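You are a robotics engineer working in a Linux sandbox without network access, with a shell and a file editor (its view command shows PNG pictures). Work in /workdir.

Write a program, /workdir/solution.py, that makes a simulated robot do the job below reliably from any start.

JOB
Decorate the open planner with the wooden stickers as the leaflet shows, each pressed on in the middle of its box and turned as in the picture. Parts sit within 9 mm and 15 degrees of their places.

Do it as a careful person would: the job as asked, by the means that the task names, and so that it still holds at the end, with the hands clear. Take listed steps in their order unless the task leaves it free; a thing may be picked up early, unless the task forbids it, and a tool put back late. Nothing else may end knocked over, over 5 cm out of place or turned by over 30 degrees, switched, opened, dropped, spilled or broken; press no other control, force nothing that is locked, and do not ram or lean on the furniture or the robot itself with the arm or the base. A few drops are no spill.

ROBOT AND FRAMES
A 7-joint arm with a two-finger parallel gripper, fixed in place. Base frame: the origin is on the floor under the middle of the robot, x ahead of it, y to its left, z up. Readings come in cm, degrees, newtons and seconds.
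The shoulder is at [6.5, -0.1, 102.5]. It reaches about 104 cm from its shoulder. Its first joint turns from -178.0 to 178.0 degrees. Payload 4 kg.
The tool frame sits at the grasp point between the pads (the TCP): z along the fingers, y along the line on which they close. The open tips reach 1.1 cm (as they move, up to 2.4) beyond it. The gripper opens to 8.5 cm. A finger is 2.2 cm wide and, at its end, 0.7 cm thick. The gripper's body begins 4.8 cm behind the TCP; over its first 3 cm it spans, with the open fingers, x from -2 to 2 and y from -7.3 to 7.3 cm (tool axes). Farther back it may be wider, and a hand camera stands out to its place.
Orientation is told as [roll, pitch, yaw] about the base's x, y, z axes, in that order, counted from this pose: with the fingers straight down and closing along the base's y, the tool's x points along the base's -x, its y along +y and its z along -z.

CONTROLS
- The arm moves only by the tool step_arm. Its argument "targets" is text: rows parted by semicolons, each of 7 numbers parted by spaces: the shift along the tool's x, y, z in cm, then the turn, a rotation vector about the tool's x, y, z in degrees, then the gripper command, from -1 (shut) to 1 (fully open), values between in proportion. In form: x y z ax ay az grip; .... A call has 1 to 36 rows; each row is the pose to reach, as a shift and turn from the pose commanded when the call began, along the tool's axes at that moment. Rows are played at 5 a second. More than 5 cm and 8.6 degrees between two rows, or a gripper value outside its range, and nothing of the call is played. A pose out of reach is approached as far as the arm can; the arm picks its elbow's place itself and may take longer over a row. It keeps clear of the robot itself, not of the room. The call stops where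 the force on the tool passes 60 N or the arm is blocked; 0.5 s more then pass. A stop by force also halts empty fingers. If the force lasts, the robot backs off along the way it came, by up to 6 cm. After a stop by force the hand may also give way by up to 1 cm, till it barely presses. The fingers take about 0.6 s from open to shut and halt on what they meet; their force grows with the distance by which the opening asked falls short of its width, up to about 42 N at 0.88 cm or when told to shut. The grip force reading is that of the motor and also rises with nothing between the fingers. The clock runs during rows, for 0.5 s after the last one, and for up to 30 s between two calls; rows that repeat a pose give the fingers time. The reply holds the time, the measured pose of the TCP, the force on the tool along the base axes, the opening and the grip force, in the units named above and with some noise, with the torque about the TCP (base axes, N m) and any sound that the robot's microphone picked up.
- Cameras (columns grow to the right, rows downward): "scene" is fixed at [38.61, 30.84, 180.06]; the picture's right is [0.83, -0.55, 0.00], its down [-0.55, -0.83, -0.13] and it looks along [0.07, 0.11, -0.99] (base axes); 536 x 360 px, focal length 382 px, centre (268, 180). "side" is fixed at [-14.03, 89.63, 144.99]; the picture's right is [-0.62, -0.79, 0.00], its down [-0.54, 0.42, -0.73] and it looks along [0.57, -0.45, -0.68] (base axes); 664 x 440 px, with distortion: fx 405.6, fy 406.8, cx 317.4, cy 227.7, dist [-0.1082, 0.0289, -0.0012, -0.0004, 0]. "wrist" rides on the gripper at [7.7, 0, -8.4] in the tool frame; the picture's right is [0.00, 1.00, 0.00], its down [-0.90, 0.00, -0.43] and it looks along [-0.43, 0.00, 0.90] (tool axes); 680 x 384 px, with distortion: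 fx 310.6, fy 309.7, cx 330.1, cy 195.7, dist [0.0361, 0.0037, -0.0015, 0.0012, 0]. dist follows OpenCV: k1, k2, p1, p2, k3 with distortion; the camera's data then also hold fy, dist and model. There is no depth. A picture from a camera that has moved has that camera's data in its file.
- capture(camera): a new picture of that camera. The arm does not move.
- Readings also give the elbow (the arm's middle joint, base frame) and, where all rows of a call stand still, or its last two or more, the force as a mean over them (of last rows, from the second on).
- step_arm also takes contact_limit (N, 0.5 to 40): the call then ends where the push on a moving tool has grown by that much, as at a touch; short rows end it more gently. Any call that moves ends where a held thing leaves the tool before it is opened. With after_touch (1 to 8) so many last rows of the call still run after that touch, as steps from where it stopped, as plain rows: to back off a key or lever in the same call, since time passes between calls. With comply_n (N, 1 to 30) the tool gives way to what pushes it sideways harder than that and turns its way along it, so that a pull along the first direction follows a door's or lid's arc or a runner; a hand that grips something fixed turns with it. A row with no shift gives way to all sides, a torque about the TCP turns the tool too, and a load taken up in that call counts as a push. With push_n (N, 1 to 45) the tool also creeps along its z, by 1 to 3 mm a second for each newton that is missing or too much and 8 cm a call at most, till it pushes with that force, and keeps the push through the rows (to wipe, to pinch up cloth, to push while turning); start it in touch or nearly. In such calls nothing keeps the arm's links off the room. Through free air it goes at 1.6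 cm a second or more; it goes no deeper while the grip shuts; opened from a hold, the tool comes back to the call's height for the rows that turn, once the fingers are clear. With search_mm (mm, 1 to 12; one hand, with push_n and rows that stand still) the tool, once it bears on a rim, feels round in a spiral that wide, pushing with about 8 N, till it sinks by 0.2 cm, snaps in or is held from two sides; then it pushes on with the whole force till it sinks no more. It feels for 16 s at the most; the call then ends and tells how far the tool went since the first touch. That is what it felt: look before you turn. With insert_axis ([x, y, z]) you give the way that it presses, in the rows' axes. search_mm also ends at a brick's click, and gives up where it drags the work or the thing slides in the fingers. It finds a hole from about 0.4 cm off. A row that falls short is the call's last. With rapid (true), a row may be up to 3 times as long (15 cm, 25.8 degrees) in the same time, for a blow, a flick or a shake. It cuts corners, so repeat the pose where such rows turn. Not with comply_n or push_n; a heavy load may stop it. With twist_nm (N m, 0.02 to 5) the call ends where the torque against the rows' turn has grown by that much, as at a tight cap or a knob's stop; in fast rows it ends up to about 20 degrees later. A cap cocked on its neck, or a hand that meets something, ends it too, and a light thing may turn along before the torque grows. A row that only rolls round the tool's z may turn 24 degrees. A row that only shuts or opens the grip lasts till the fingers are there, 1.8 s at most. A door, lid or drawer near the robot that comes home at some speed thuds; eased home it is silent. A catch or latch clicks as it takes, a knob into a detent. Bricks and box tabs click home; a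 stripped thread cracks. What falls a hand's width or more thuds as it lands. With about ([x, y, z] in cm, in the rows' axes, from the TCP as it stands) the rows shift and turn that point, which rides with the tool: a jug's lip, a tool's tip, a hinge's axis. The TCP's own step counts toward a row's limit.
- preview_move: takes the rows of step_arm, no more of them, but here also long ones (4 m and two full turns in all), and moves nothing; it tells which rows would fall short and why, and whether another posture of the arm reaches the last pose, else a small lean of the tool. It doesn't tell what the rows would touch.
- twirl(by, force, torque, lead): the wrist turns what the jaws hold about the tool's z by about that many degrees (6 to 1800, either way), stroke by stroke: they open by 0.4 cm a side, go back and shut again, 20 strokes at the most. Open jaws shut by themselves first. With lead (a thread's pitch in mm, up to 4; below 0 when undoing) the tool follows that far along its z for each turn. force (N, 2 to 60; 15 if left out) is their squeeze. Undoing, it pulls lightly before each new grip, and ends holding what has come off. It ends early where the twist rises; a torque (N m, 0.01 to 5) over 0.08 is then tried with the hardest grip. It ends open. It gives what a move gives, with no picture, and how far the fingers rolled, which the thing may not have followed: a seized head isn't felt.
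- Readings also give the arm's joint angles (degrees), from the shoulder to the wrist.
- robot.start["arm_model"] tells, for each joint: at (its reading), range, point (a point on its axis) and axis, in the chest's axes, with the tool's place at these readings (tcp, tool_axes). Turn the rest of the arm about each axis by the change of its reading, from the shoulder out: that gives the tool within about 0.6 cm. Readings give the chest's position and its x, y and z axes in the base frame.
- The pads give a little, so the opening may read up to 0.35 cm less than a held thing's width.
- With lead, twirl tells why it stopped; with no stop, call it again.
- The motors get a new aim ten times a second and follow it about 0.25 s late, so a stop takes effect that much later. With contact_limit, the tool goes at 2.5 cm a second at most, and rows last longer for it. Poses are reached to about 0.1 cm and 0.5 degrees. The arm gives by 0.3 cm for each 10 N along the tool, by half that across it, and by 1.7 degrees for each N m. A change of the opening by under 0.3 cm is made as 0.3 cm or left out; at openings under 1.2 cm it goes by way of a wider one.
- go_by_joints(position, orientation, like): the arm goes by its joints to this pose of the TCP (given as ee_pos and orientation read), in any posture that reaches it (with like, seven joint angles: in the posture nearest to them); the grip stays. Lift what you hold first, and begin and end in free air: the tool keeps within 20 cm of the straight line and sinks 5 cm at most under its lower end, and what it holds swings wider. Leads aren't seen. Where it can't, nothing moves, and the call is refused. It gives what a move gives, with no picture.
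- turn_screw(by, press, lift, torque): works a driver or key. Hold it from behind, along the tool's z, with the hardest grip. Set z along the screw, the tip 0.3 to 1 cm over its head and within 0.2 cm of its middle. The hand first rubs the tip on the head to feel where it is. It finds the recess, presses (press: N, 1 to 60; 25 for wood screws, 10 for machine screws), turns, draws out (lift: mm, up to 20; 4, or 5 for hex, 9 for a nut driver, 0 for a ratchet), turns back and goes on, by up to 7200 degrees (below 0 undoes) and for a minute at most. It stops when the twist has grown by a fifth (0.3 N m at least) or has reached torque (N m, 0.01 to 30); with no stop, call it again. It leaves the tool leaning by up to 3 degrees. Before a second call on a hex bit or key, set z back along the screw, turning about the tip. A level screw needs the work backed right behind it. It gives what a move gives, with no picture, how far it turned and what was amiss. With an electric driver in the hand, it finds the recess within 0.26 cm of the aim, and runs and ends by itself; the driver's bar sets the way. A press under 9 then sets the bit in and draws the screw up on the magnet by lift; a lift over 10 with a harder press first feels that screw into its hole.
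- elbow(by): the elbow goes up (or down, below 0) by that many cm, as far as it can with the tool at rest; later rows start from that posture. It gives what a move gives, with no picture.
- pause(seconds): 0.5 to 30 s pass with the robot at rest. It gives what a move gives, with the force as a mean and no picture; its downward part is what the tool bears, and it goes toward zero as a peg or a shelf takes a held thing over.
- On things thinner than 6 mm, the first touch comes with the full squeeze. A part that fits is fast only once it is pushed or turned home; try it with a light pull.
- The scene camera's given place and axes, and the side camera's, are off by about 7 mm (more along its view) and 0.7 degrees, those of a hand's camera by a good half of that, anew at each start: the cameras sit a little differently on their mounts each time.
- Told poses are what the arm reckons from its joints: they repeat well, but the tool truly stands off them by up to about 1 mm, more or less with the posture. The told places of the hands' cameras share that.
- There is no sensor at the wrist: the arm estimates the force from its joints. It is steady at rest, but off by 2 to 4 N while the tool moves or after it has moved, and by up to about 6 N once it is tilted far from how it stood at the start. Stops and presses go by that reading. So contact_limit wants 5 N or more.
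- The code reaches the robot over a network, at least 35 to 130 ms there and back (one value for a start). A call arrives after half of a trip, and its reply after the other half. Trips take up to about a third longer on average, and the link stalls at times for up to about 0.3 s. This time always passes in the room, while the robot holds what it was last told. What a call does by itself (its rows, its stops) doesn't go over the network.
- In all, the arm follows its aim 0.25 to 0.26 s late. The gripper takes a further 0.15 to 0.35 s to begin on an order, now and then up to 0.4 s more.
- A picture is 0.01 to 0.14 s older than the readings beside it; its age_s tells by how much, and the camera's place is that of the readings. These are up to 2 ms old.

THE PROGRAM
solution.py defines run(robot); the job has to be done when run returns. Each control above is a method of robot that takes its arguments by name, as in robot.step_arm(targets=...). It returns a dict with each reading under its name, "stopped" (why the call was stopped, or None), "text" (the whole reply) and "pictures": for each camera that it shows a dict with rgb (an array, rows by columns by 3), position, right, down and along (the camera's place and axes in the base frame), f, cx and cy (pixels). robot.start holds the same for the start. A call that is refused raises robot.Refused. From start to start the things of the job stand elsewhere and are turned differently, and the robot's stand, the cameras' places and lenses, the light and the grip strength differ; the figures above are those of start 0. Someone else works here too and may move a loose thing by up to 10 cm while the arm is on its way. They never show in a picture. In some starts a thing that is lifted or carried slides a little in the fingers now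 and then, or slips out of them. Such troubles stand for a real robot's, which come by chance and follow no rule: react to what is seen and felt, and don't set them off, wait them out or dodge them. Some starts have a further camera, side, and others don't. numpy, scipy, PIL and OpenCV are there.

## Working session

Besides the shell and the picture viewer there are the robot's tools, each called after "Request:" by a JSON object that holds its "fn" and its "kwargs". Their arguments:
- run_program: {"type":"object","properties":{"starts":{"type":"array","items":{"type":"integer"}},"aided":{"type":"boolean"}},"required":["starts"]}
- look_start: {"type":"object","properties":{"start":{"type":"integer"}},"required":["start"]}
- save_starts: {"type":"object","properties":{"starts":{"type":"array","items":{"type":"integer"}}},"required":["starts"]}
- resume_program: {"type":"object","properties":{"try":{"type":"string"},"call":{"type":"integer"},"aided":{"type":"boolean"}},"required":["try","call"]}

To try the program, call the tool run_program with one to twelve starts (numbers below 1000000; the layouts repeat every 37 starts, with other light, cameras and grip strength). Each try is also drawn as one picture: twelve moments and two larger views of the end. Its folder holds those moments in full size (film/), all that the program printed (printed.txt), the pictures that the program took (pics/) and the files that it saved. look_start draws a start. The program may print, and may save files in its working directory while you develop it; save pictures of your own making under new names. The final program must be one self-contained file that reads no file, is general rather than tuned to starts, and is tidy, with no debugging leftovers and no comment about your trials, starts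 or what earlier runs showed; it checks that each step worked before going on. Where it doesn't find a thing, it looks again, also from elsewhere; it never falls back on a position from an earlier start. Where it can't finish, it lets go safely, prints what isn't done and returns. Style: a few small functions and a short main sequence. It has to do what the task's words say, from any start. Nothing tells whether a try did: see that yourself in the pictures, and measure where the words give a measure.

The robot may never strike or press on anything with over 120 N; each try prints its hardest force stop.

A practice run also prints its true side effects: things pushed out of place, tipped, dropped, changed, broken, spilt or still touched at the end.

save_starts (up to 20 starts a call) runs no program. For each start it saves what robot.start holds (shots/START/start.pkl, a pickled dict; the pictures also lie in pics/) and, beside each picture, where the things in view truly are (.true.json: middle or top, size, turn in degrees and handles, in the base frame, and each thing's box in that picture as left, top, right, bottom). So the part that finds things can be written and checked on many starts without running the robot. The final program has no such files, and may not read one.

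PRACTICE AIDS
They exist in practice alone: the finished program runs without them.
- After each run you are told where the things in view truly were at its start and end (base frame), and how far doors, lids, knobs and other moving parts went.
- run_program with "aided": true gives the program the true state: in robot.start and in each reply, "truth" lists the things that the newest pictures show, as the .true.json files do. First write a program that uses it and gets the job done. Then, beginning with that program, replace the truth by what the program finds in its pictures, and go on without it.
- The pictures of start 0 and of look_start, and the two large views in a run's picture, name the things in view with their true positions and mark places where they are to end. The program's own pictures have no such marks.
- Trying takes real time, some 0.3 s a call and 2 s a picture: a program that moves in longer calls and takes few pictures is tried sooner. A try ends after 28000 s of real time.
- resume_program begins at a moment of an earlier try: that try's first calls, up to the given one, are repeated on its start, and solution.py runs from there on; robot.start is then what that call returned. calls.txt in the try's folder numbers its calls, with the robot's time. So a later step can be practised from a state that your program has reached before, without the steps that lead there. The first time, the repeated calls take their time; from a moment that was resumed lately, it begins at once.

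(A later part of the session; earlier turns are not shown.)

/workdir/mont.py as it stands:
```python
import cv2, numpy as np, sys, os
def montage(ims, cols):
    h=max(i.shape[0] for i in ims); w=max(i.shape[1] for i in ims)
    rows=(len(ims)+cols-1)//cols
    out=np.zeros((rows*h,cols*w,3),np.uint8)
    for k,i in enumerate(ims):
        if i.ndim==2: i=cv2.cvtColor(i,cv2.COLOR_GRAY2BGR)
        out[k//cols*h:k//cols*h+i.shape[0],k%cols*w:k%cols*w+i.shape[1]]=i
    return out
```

View /workdir/v/a.png

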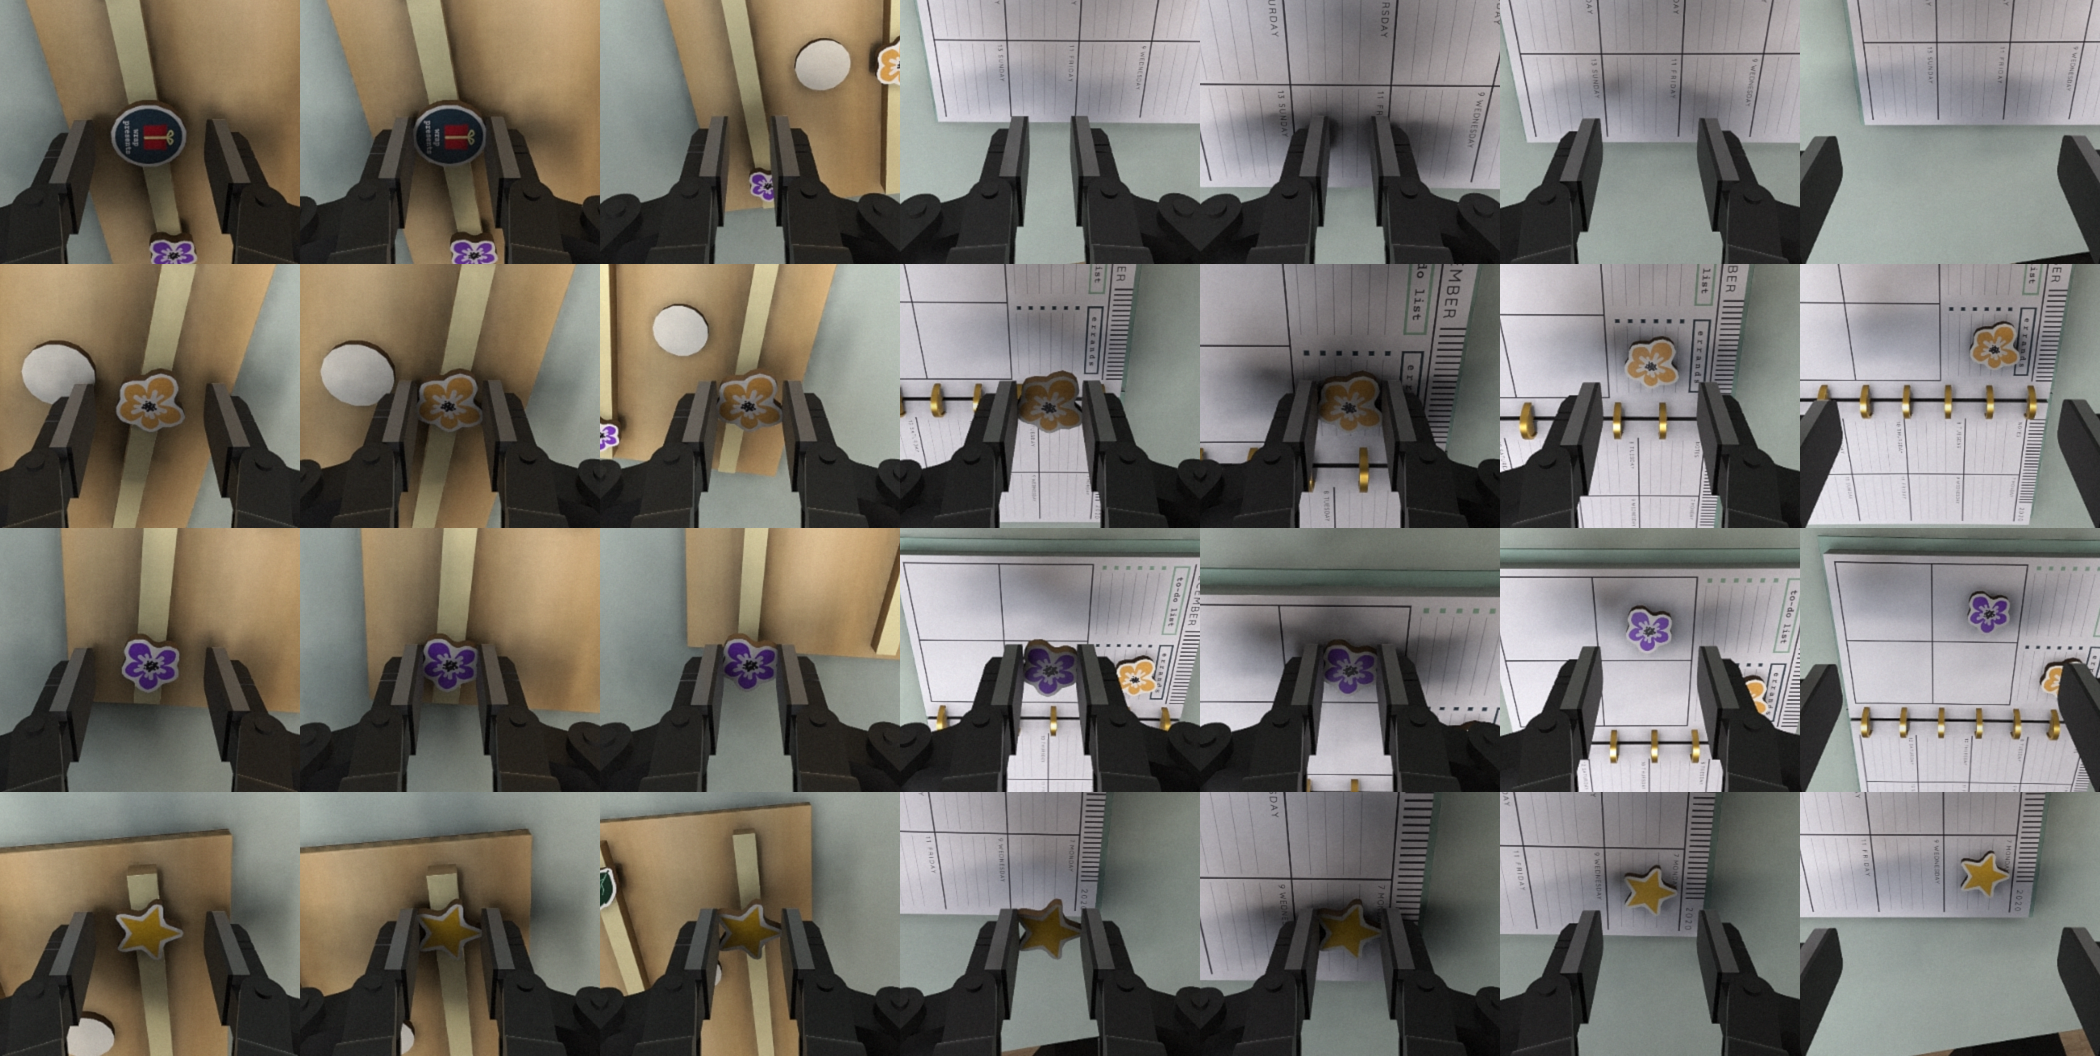

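```bash
cd /workdir; cat > aided1.py <<'E'
import numpy as np, cv2, pickle
from scipy.spatial.transform import Rotation as Ro
DOWN=np.diag([-1.,1,-1]); SH=np.array([6,0,102.5])
def rz(a): return Ro.from_euler('z',a,degrees=True).as_matrix()
def att(yaw,lean): return Ro.from_rotvec([lean[1],-lean[0],0],degrees=True).as_matrix()@rz(yaw)@DOWN
def G(w): return float(np.clip(2*w/8.5-1,-1,1))
def az(p): return np.degrees(np.arctan2(p[1]-SH[1],p[0]-SH[0]))
def wrap(a): return (a+180)%360-180
def tip(w): return np.interp(w,[0,2.5,3.5,4.5,6,8.5],[2.35,2.34,2.27,2.14,1.83,1.05])
def reach(p,R): return np.linalg.norm(p-30.95*R[:,2]-SH)
class Arm:
    def __init__(s,robot):
        s.r=robot; s.last=robot.start; s.grip=1; s.log=[]; s.yaw=0; s.sync(); s.truth={}; s.note(robot.start)
    def note(s,rep):
        for t in (rep.get('truth') or []): s.truth[t['name']]=t
    def sync(s):
        s.p=np.array(s.last['ee_pos'],float); s.R=Ro.from_euler('xyz',s.last['orientation'],degrees=True).as_matrix()@DOWN
        z=s.R[:,2]; h=np.hypot(*z[:2]); s.lean=z[:2]/max(h,1e-9)*np.degrees(np.arctan2(h,-z[2]))
        M=att(0,s.lean).T@s.R; s.yaw+=wrap(-np.degrees(np.arctan2(M[1,0],M[0,0]))-s.yaw)
    def rows(s,poses,**kw):
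        txt='; '.join(' '.join(f'{v:.3f}' for v in [*(s.R.T@(p-s.p)),*Ro.from_matrix(s.R.T@att(y,l)).as_rotvec(degrees=True),g]) for p,y,l,g in poses)
        s.last=s.r.step_arm(targets=txt,**kw)
        s.p,s.yaw,s.lean,s.grip=poses[-1]; s.R=att(s.yaw,s.lean)
        if s.last['stopped']:
            if 'as much as was asked' not in s.last['stopped']: print('STOP',s.last['stopped'],s.last['ee_pos'],s.last['t'])
            s.yaw=az(s.last['ee_pos'])-180; s.sync()
        elif 'push_n' in kw: s.sync()
        elif np.linalg.norm(s.p-s.last['ee_pos'])>0.4: print('OFF',s.p,s.last['text'])
        return s.last
    def move(s,p,yaw=None,lean=None,grip=None,step=4.0,**kw):
        p=np.array(p,float); g=s.grip if grip is None else grip
        lean=s.lean if lean is None else np.array(lean,float)
        yaw=s.yaw if yaw is None else az(p)-180+wrap(yaw-az(p)+180)
        n=int(max(1,np.ceil(np.linalg.norm(p-s.p)/step),np.ceil(np.hypot(yaw-s.yaw,np.linalg.norm(lean-s.lean))/8)))
        poses=[(s.p+(p-s.p)*k/n,s.yaw+(yaw-s.yaw)*k/n,s.lean+(lean-s.lean)*k/n,g) for k in range(1,n+1)]
        for k in range(0,n,20):
            s.rows(poses[k:k+20],**kw)
            if s.last['stopped']: break
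        return s.last
    def hold(s,g,n=3,**kw): return s.rows([(s.p,s.yaw,s.lean,g)]*n,**kw)
    def snap(s,tag,cam='wrist'):
        rep=s.r.capture(camera=cam); s.note(rep)
        s.log.append(dict(tag=tag,pic=rep['pictures'][cam],ee=s.last['ee_pos'],ori=s.last['orientation'],truth=dict(s.truth),seen=[t['name'] for t in rep['truth']],opening=s.last['opening']))
        return rep
    def look(s,target,yaw,lean,dist,tag):
        R=att(yaw,lean); c=np.array(target)-R@[-0.43,0,0.903]*dist
        s.move(c-R@[7.7,0,-8.47],yaw,lean); s.snap(tag)
def lean_for(p,yaw,wx=9):
    best=None
    for ty in np.arange(-30,30.1,1):
        for tx in np.arange(-16,16.1,1):
            c=ty*ty+wx*tx*tx
            if best and c>=best[0]: continue
            l=(rz(yaw)@[ty,tx,0])[:2]; R=att(yaw,l)
            if reach(p+[0,0,3]-2.3*R[:,2],R)<72.6: best=(c,l)
    return best[1]
TG={'amber flower':(-3.8,4.3),'lilac flower':(-8.9,-0.5),'mint flower':(-3.95,-0.5),'llama':(-8.9,-5.7),'orange flower':(-3.95,-5.7),'holly':(3.95,5.3),'star':(8.9,5.3),'robin':(3.95,1.3),'wrap presents':(8.9,-2.7),'fir tree':(3.95,-6.5),'leaf':(8.9,-6.5)}
ORDER=['wrap presents','leaf','lilac flower','star','amber flower','fir tree','mint flower','robin','llama','holly','orange flower']
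def run(robot):
    a=Arm(robot)
    try: job(a)
    finally: pickle.dump(a.log,open('log.pkl','wb'))
def job(a):
    T=a.truth
    P=np.array(T['open planner']['centre']); py=T['open planner']['yaw']; b=az(P); e=rz(b)[:,0]
    a.move(SH+e*45+[0,0,5],b-90,[0,0]); a.move(SH+e*50+[0,0,5],b-180,e[:2]*45); a.snap('survey'); a.snap('scene','scene')
    L=T['sticker leaflet']; n=rz(L['yaw'])[:,1]; C=np.array(L['centre'])-n*3.3; up=n*np.cos(np.radians(65))+[0,0,np.sin(np.radians(65))]
    a.look(C-up*5,L['yaw']-90,n[:2]*65,36,'leaflet far')
    a.look(C+up*0,L['yaw']-90,n[:2]*65,25,'leaflet top')
    a.look(C-up*10,L['yaw']-90,n[:2]*65,25,'leaflet low')
    a.move([*(P-e*8)[:2],100],b-180,[0,0])
    for y,d,l in ((-180,30,25),(-90,26,10),(-270,26,10),(-180,20,0)):
        a.look(P,b+y,e[:2]*l,d,'planner')
    for k in ORDER:
        n=f'wooden {k} sticker'
        for attempt in range(3):
            t=T[n]; c=np.array(t['centre']); P=np.array(T['open planner']['centre']); py=T['open planner']['yaw']
            if t['tilt']>20: print(k,'TILTED',t); break
            q=P+rz(py)@[*TG[k],0]
            off=-42 if k=='leaf' else 0
            off=min((off,off+180),key=lambda o:max(abs(wrap(t['yaw']+o-az(c)+180)),abs(wrap(py+o-az(q)+180))))
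            y=t['yaw']+off; l=lean_for(c,y); R=att(y,l)
            a.move([*a.p[:2],max(a.p[2],82)])
            a.move(c+[0,0,2.5]-R[:,2]*4.5,y,l,G(4.6)); a.snap('hover '+k)
            t=T[n]
            if np.linalg.norm(np.array(t['centre'])-c)>0.3: print(k,'MOVED',c,t['centre']); continue
            foot=t['foot_top_z'][0]
            onrail=foot>75.7 and k!='leaf'
            low=abs(R[2,0])*1.1+abs(R[2,1])*1.5
            z=foot-0.12-0.5*low if onrail else foot+0.05+low
            pk=np.array([*c[:2],z])-R[:,2]*2.3
            a.move(pk-R[:,2]*1,step=2); a.move(pk,step=0.25,contact_limit=8)
            if a.last['stopped']: print(' touched at',a.last['ee_pos'],pk)
            r=a.hold(-1,4); w=r['opening']; ff=r['finger_force']
            r=a.move(a.p+[0,0,3],step=0.75)
            if r['stopped']: a.move(a.p+[0,0,3],grip=1); a.snap('lost '+k); print(k,'LOST lift',T[n]); continue
            y2=py+off; l2=(rz(y2-y)@[*l,0])[:2]; R2=att(y2,l2)
            if reach(q+[0,0,3]-2.3*R2[:,2],R2)>72.6: l2=lean_for(q,y2); R2=att(y2,l2)
            r=a.move(q+[0,0,3.5]-R2[:,2]*2.3,y2,l2)
            if r['stopped']: a.move(a.p+[0,0,3],grip=1); a.snap('lost '+k); a.snap('lost','scene'); print(k,'LOST carry',T[n]); continue
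            a.snap('held '+k); h=T[n]
            P2=np.array(T['open planner']['centre'])
            if np.linalg.norm(P2-P)>0.3: print('PLANNER MOVED',P,P2)
            py=T['open planner']['yaw']; q=P2+rz(py)@[*TG[k],0]
            d=q-h['centre']; d[2]=-2.3
            a.move(a.p+d,a.yaw+wrap(py-h['yaw']),step=2); r=a.move(a.p-[0,0,1.6],step=0.2,contact_limit=5)
            zt=r['ee_pos'][2]
            a.hold(G(w+1.2),3); a.move(a.p+[0,0,4],step=2); a.snap('placed '+k); s=T[n]
            l3=lean_for(q,a.yaw,1); R3=att(a.yaw,l3)
            a.move(np.array([*s['centre'][:2],76.2])-R3[:,2]*2.35,a.yaw,l3,-1,step=0.8)
            r=a.hold(-1,12,push_n=25); f=r['force']; zp=r['ee_pos'][2]
            a.move(a.p+[0,0,4],step=2)
            print(k,'lean',np.round(l),np.round(l2),'w',w,ff,'held',np.round(np.array(h['centre'])-q,1)[:2],wrap(h['yaw']-py),h['tilt'],'zt',zt,'placed',np.round(np.array(s['centre'])-q,1),wrap(s['yaw']-py),s['tilt'],'press',f,zp,r['t'])
            break
    P=np.array(T['open planner']['centre'])
    a.move(a.p+[0,0,8],grip=1); a.look(P,b-180,e[:2]*25,28,'final')
E
cp aided1.py solution.py
```

```text
(no output)
```

Request:
{"fn": "run_program", "kwargs": {"starts": [30,18], "aided": true}}

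```text
start 30: the program ran to its end; ended at 295 s after 210 calls; force stops 0; side effects: none; picture: runs/006_start30/film.png
truly, at the start (base frame, cm): open planner middle [40.3, 43.7, 75.2], turned -149.0 degrees; wooden robin sticker middle [5.2, 65.6, 76.0], turned -47.0 degrees; wooden mint flower sticker middle [9.6, 59.4, 76.0], turned -63.0 degrees; wooden fir tree sticker middle [14.2, 53.4, 76.0], turned -50.0 degrees; wooden orange flower sticker middle [12.2, 70.4, 76.0], turned -59.0 degrees; wooden holly sticker middle [16.3, 64.0, 76.0], turned -44.0 degrees; wooden llama sticker middle [20.9, 58.2, 76.0], turned -57.0 degrees; wooden leaf sticker middle [50.1, 19.4, 76.0], turned -41.0 degrees; wooden wrap presents sticker middle [55.1, 13.8, 76.0], turned -57.0 degrees; wooden lilac flower sticker middle [60.1, 8.2, 76.0], turned -44.0 degrees; wooden star sticker middle [56.4, 25.1, 76.0], turned -53.0 degrees; wooden amber flower sticker middle [61.3, 19.4, 76.0], turned -38.0 degrees; short sticker board middle [58.2, 16.6, 74.9], turned -48.0 degrees; sticker leaflet middle [62.9, 61.6, 87.3], turned -43.0 degrees; long sticker board middle [13.1, 61.8, 74.9], turned -54.0 degrees
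truly, at the end (base frame, cm): open planner middle [40.4, 43.6, 75.2], turned -149.0 degrees; wooden robin sticker middle [37.8, 40.4, 75.4], turned -154.0 degrees; wooden mint flower sticker middle [43.3, 46.1, 75.4], turned -143.0 degrees; wooden fir tree sticker middle [33.5, 47.0, 75.4], turned -149.0 degrees; wooden orange flower sticker middle [40.9, 50.5, 75.4], turned -148.0 degrees; wooden holly sticker middle [39.7, 37.0, 75.4], turned -150.0 degrees; wooden llama sticker middle [45.0, 53.2, 75.4], turned -146.0 degrees; wooden leaf sticker middle [29.4, 44.4, 75.4], turned -150.0 degrees; wooden wrap presents sticker middle [31.3, 41.2, 75.4], turned -148.0 degrees; wooden lilac flower sticker middle [47.7, 48.6, 75.4], turned -146.0 degrees; wooden star sticker middle [35.4, 34.4, 75.4], turned -149.0 degrees; wooden amber flower sticker middle [45.9, 41.9, 75.4], turned -152.0 degrees; sticker leaflet middle [62.9, 61.6, 87.3], turned -43.0 degrees; long sticker board middle [13.4, 62.2, 74.9], turned -54.0 degrees; short sticker board middle [56.6, 13.7, 74.9], turned -72.0 degrees
w a turn about the tool's z of: [220.0, -140.0]
chest position: [-0.0, -0.01, 102.48]
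chest axes: [[1.0, 0.0, 0.0], [0.0, 1.0, 0.0], [0.0, 0.0, 1.0]]
OFF [40.85009381 50.52025401 81.        ] t: 282.6
ee_pos: [40.74, 50.54, 79.74]
orientation: [-0.2, -0.5, -149.0]
force: [-0.8, 0.5, -2.4]
ft_torque: [0.07, -0.07, 0.07]
opening: 2.52
finger_force: 29.7
joint angles: [58.7, 54.9, 7.6, 65.7, -7.6, 60.2, -19.5]
elbow: [24.41, 29.2, 126.59]
joints allow a turn about the tool's z of: [180.0, -230.0]
chest position: [-0.0, -0.01, 102.48]
chest axes: [[1.0, 0.0, 0.0], [0.0, 1.0, 0.0], [0.0, 0.0, 1.0]]
OFF [41.00018762 50.44050802 78.7       ] t: 283.7
ee_pos: [40.95, 50.45, 77.52]
orientation: [0.0, -0.3, -148.9]
force: [-1.0, 1.0, 3.2]
ft_torque: [0.0, -0.06, 0.06]
opening: 2.52
finger_force: 30.2
joint angles: [58.6, 56.6, 7.5, 66.6, -7.6, 57.5, -19.3]
elbow: [24.79, 29.7, 125.61]
joints allow a turn about the tool's z of: [180.0, -230.0]
chest position: [-0.0, -0.01, 102.48]
chest axes: [[1.0, 0.0, 0.0], [0.0, 1.0, 0.0], [0.0, 0.0, 1.0]]
OFF [40.91 50.44 81.92] t: 292.6
ee_pos: [40.91, 50.37, 80.28]
orientation: [-0.1, 0.2, -148.9]
force: [0.7, 2.0, -2.2]
ft_torque: [-0.16, 0.25, 0.03]
opening: 0.0
finger_force: 23.3
joint angles: [58.5, 54.0, 7.2, 66.6, -6.8, 59.6, -19.8]
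elbow: [24.31, 28.81, 127.11]
joints allow a turn about the tool's z of: [180.0, -230.0]
chest position: [0.01, 0.02, 102.48]
chest axes: [[1.0, 0.0, 0.0], [0.0, 1.0, 0.0], [0.0, 0.0, 1.0]]
orange flower lean [0. 0.] [0. 0.] w 2.52 29.8 held [-0.2  0.1] 0.0 1 zt 77.53 placed [ 0.  -0.1  0.2] 1.0 0 press [-6.0, -6.2, 25.4] 77.92 291.7
OFF [40.91 50.44 89.92] t: 293.6
ee_pos: [40.89, 50.41, 88.37]
orientation: [0.0, 0.5, -149.0]
force: [1.3, 1.7, -1.4]
ft_torque: [-0.05, 0.27, 0.11]
opening: 8.53
finger_force: 1.1
joint angles: [58.7, 48.6, 7.5, 62.0, -5.8, 69.3, -20.7]
elbow: [22.91, 26.71, 130.2]
joints allow a turn about the tool's z of: [180.0, -220.0]
chest position: [0.01, 0.02, 102.48]
chest axes: [[1.0, 0.0, 0.0], [0.0, 1.0, 0.0], [0.0, 0.0, 1.0]]
OFF [38.44120534 41.10439281 92.27282239] t: 295.2
ee_pos: [38.39, 41.09, 90.76]
orientation: [0.3, 25.1, -128.0]
force: [-0.1, 4.1, -0.5]
ft_torque: [-0.31, -0.05, -0.19]
opening: 8.47
finger_force: 0.0
joint angles: [52.2, 23.7, 0.7, 111.2, -0.4, 19.9, 0.7]
elbow: [16.8, 13.1, 141.0]
joints allow a turn about the tool's z of: [230.0, -240.0]
chest position: [0.01, 0.02, 102.48]
chest axes: [[1.0, 0.0, 0.0], [0.0, 1.0, 0.0], [0.0, 0.0, 1.0]]

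start 18: the program crashed; ended at 6 s after 4 calls; force stops 0; side effects: none; picture: runs/006_start18/film.png
truly, at the start (base frame, cm): open planner middle [45.3, 51.4, 75.2], turned -30.0 degrees; wooden robin sticker middle [10.5, 77.2, 76.0], turned -58.0 degrees; wooden mint flower sticker middle [13.6, 70.2, 76.0], turned -74.0 degrees; wooden fir tree sticker middle [17.0, 63.4, 76.0], turned -61.0 degrees; wooden orange flower sticker middle [18.3, 80.5, 76.0], turned -70.0 degrees; wooden holly sticker middle [21.1, 73.5, 76.0], turned -55.0 degrees; wooden llama sticker middle [24.5, 66.9, 76.0], turned -68.0 degrees; wooden leaf sticker middle [53.3, 29.9, 76.0], turned -38.0 degrees; wooden wrap presents sticker middle [58.5, 24.6, 76.0], turned -54.0 degrees; wooden lilac flower sticker middle [63.9, 19.3, 76.0], turned -41.0 degrees; wooden star sticker middle [59.3, 35.9, 76.0], turned -50.0 degrees; wooden amber flower sticker middle [64.5, 30.6, 76.0], turned -35.0 degrees; long sticker board middle [17.5, 71.9, 74.9], turned -65.0 degrees
truly, at the end (base frame, cm): open planner middle [45.3, 51.4, 75.2], turned -30.0 degrees; wooden robin sticker middle [10.5, 77.2, 76.0], turned -58.0 degrees; wooden mint flower sticker middle [13.6, 70.2, 76.0], turned -74.0 degrees; wooden fir tree sticker middle [17.0, 63.4, 76.0], turned -61.0 degrees; wooden orange flower sticker middle [18.3, 80.5, 76.0], turned -70.0 degrees; wooden holly sticker middle [21.1, 73.5, 76.0], turned -55.0 degrees; wooden llama sticker middle [24.5, 66.9, 76.0], turned -68.0 degrees; wooden leaf sticker middle [53.3, 29.9, 76.0], turned -38.0 degrees; wooden wrap presents sticker middle [58.5, 24.6, 76.0], turned -54.0 degrees; wooden lilac flower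 sticker middle [63.9, 19.3, 76.0], turned -41.0 degrees; wooden star sticker middle [59.3, 35.9, 76.0], turned -50.0 degrees; wooden amber flower sticker middle [64.5, 30.6, 76.0], turned -35.0 degrees; short sticker board middle [61.5, 27.6, 74.9], turned -45.0 degrees
Traceback (most recent call last):
  File "solution.py", line 61, in run
    try: job(a)
         ~~~^^^
  File "solution.py", line 67, in job
    L=T['sticker leaflet']; n=rz(L['yaw'])[:,1]; C=np.array(L['centre'])-n*3.3; up=n*np.cos(np.radians(65))+[0,0,np.sin(np.radians(65))]
      ~^^^^^^^^^^^^^^^^^^^
KeyError: 'sticker leaflet'
```

```bash
cd /workdir; grep -v "^chest\|^elbow\|^joint\|^ft_\|^t:\|^ee_\|^orien\|^force\|^open\|^finger\|^OFF" runs/006_start30/printed.txt | cut -c1-230; grep -A1 OFF runs/006_start30/printed.txt | grep -v "^--" | paste - - | cut -c1-100 | head -12;  python3 -c "
from mont import *
import pickle
L=pickle.load(open('runs/006_start30/log.pkl','rb'))
ims=[l['pic']['rgb'][...,::-1] for l in L]
cv2.imwrite('v/a.png',montage(ims[:9]+ims[-3:],3))
"
```

```text
wrap presents lean [0. 0.] [0. 0.] w 3.09 29.7 held [0.1 0.1] 0.0 0 zt 77.51 placed [-0.1  0.1  0.2] 0.0 0 press [-4.8, -6.2, 25.1] 77.96 51.4
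mean force: [-0.03, 0.9, 3.58]
leaf lean [0. 0.] [0. 0.] w 1.8 30.4 held [-0.1  0. ] -9.0 1 zt 77.57 placed [ 0.1 -0.4  0.2] -1.0 0 press [-4.1, -4.2, 24.9] 77.96 75.5
mean force: [-0.31, 0.18, 1.97]
lilac flower lean [0. 0.] [0. 0.] w 2.31 29.6 held [0.1 0.2] 1.0 0 zt 77.53 placed [-0.1 -0.   0.2] 3.0 0 press [-7.5, -6.5, 24.7] 77.93 99.4
 touched at [58.2, 22.16, 77.04] [58.2  22.2  77.98]
star lean [0. 0.] [0. 0.] w 2.72 29.9 held [-0.1  0. ] 0.0 0 zt 77.56 placed [-0.  -0.1  0.2] 0.0 0 press [-5.4, -5.0, 25.2] 77.92 122.5
mean force: [-1.3, 1.53, 2.17]
amber flower lean [0. 0.] [0. 0.] w 2.89 30.0 held [ 0.1 -0.1] -1.0 1 zt 77.49 placed [-0.  -0.1  0.2] -4.0 0 press [-7.6, -6.3, 25.6] 77.94 146.1
 touched at [14.32, 53.44, 76.93] [14.2  53.4  77.98]
fir tree lean [0. 0.] [0. 0.] w 3.33 29.6 held [-0.   0.1] 0.0 0 zt 77.47 placed [-0.   0.1  0.2] -1.0 0 press [-4.7, -6.3, 25.0] 77.93 171.2
mean force: [-0.71, 0.93, 7.37]
mint flower lean [0. 0.] [0. 0.] w 2.52 30.2 held [ 0.  -0.1] 0.0 0 zt 77.52 placed [-0.2  0.1  0.2] 5.0 0 press [-6.3, -6.5, 25.0] 77.93 194.2
 touched at [5.5, 65.9, 76.89] [ 5.5  65.9  77.98]
robin lean [0. 0.] [0. 0.] w 2.79 30.1 held [-0.1 -0.1] 0.0 0 zt 77.51 placed [ 0.1 -0.   0.2] -6.0 0 press [-7.1, -4.3, 25.7] 77.95 219.2
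mean force: [-1.36, 1.48, 4.91]
llama lean [0. 0.] [0. 0.] w 3.33 29.5 held [-0.  -0.1] 3.0 0 zt 77.46 placed [0.1 0.  0.2] 2.0 0 press [-6.0, -6.8, 23.4] 77.91 242.8
 touched at [16.72, 64.46, 76.96] [16.7  64.5  77.98]
holly lean [0. 0.] [0. 0.] w 2.24 30.0 held [-0. -0.] 4.0 1 zt 77.56 placed [-0.  -0.   0.2] -1.0 0 press [-4.1, -4.0, 25.3] 77.97 268.6
mean force: [-1.56, 0.17, 4.08]
orange flower lean [0. 0.] [0. 0.] w 2.52 29.8 held [-0.2  0.1] 0.0 1 zt 77.53 placed [ 0.  -0.1  0.2] 1.0 0 press [-6.0, -6.2, 25.4] 77.92 291.7
OFF [31.2  41.48 81.96] t: 52.5	ee_pos: [31.23, 41.48, 80.62]
OFF [31.2  41.48 82.  ] t: 53.3	ee_pos: [31.23, 41.48, 80.73]
OFF [50.1 19.4 83. ] t: 55.6	ee_pos: [50.16, 19.49, 81.66]
OFF [50.1  19.4  79.15] t: 56.6	ee_pos: [50.08, 19.39, 77.82]
OFF [50.1  19.4  78.15] t: 58.0	ee_pos: [50.16, 19.42, 76.91]
OFF [50.1  19.4  78.15] t: 60.2	ee_pos: [50.17, 19.44, 77.15]
OFF [50.1  19.4  81.15] t: 62.3	ee_pos: [50.12, 19.46, 79.81]
OFF [29.32346354 44.68774859 81.        ] t: 65.6	ee_pos: [29.25, 44.62, 79.63]
OFF [29.44692707 44.67549718 78.7       ] t: 66.7	ee_pos: [29.41, 44.63, 77.57]
OFF [29.34 44.32 81.96] t: 76.5	ee_pos: [29.38, 44.29, 80.86]
OFF [29.34 44.32 82.  ] t: 77.2	ee_pos: [29.38, 44.29, 80.82]
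OFF [54.8  5.1 83. ] t: 80.9	ee_pos: [54.75, 4.97, 81.91]
```

View /workdir/v/a.png

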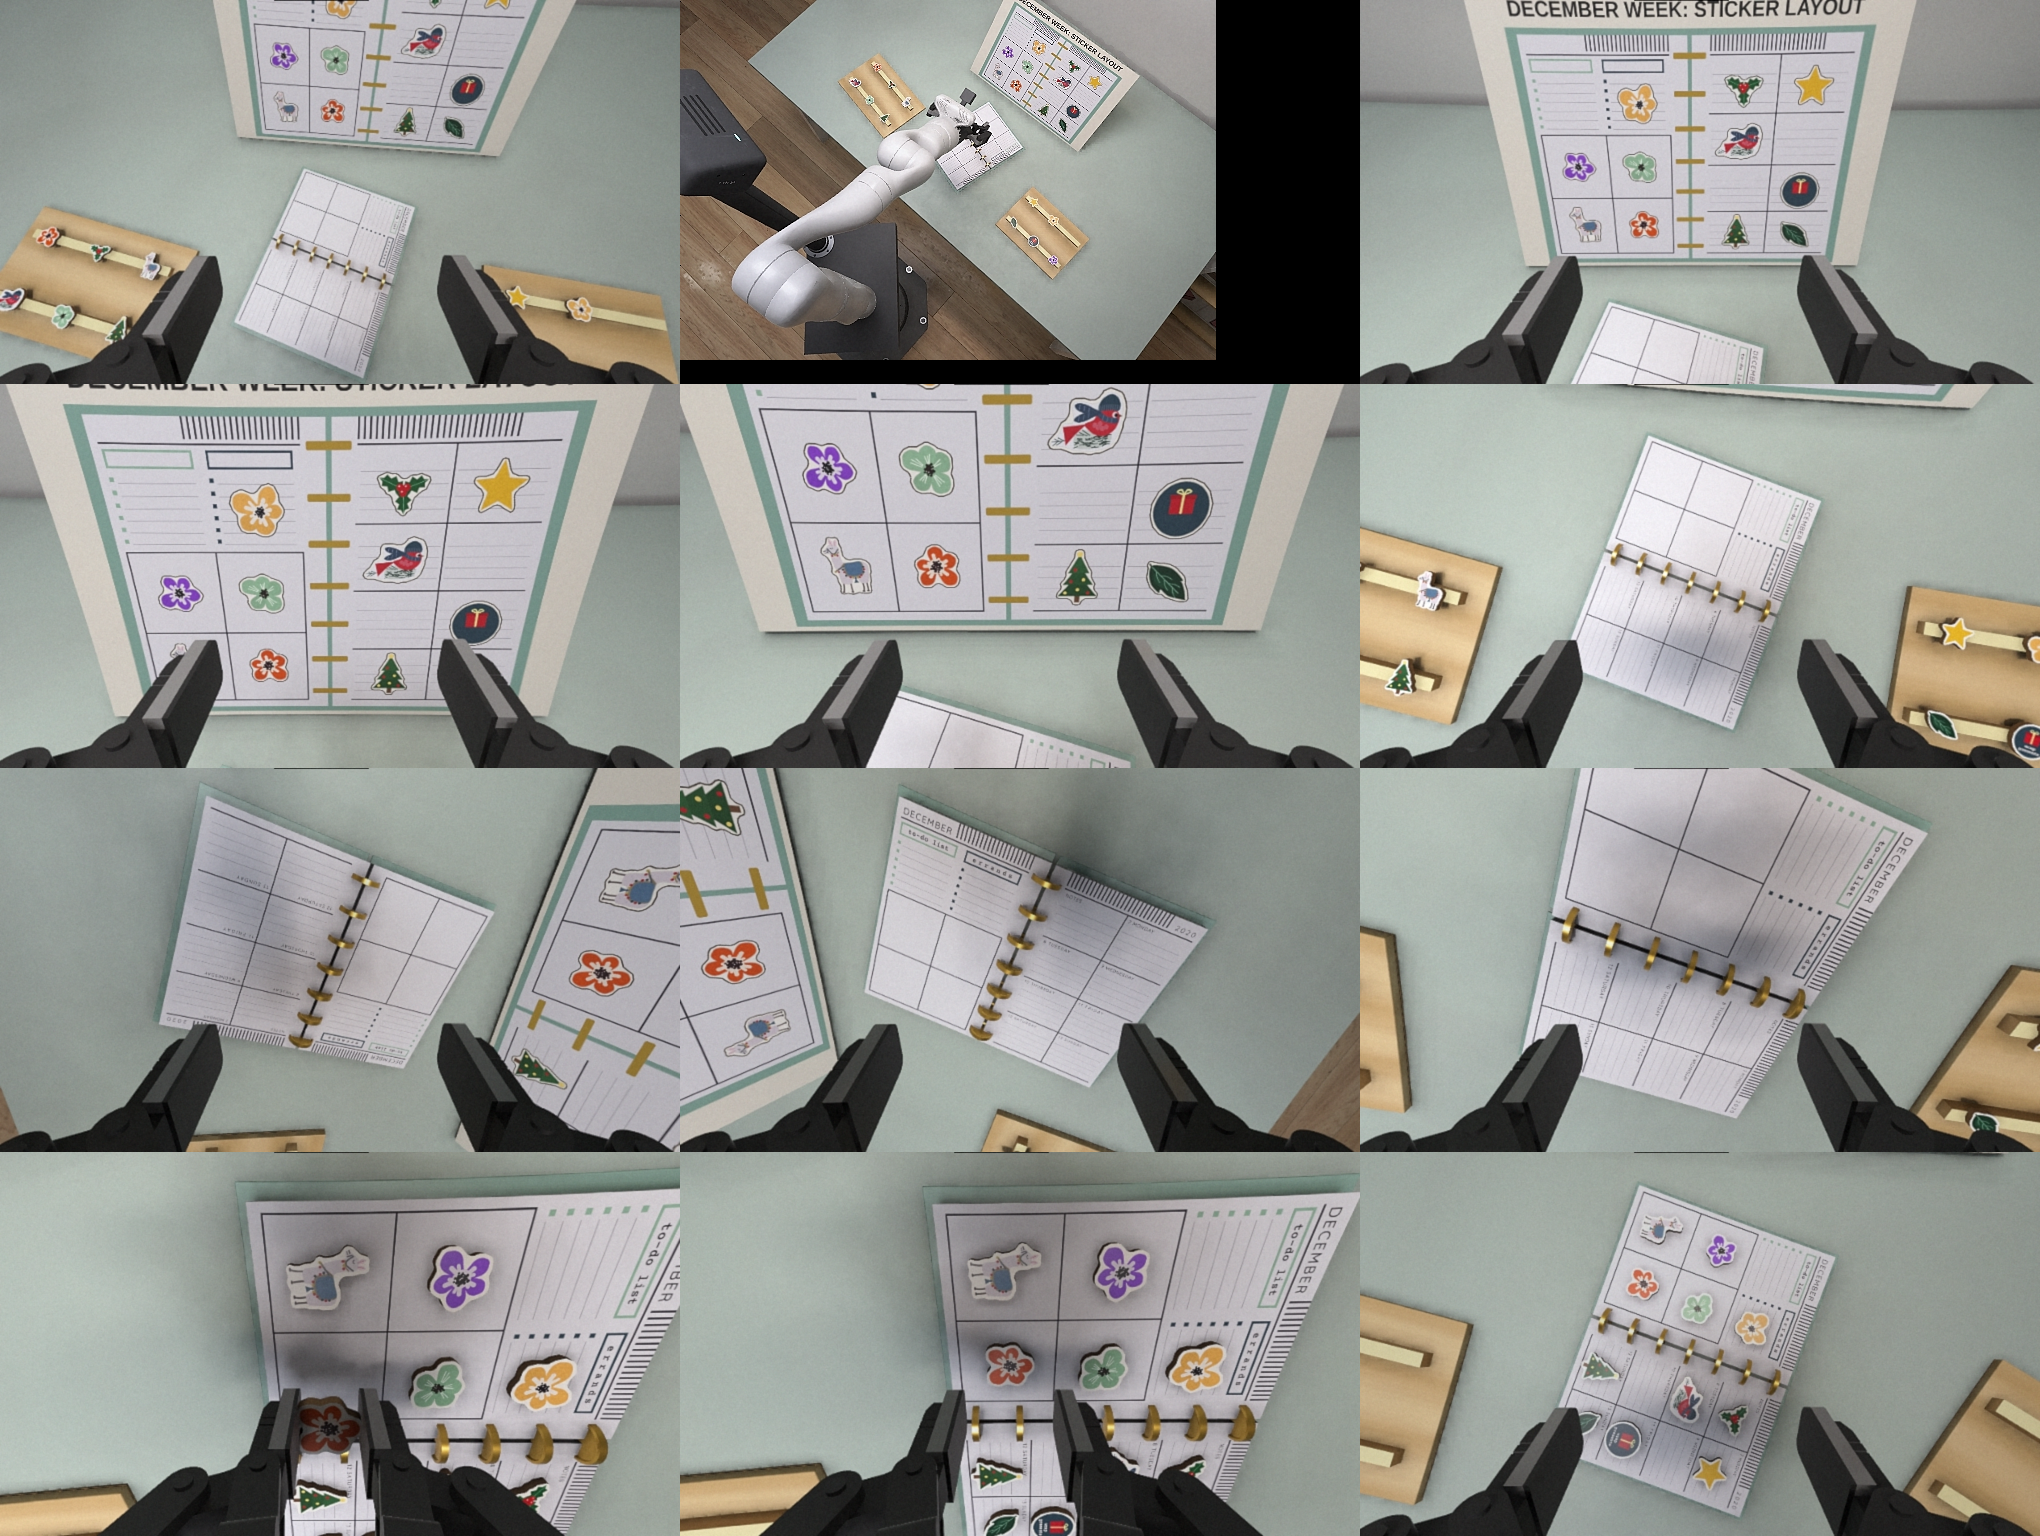

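```bash
cd /workdir; python3 - <<'E'
s=open('aided1.py').read()
s=s.replace("""            a.move(a.p+[0,0,4],step=2)
            print(k,""","""            a.move(a.p+[0,0,4],step=2); a.sync()
            print(k,""")
s=s.replace("elif np.linalg.norm(s.p-s.last['ee_pos'])>0.4: print('OFF',s.p,s.last['text'])","elif np.linalg.norm(s.p-s.last['ee_pos'])>0.4 and s.grip>-1: print('OFF',s.p,s.last['ee_pos'],s.last['joint angles'])")
s=s.replace("a.move(SH+e*50+[0,0,5],b-180,e[:2]*45); a.snap('survey'); a.snap('scene','scene')","a.move(SH+e*45+[0,0,10],b-180,e[:2]*55); a.snap('survey'); a.snap('scene','scene')")
open('aided1.py','w').write(s)
E
cp aided1.py solution.py
```

```text
(no output)
```

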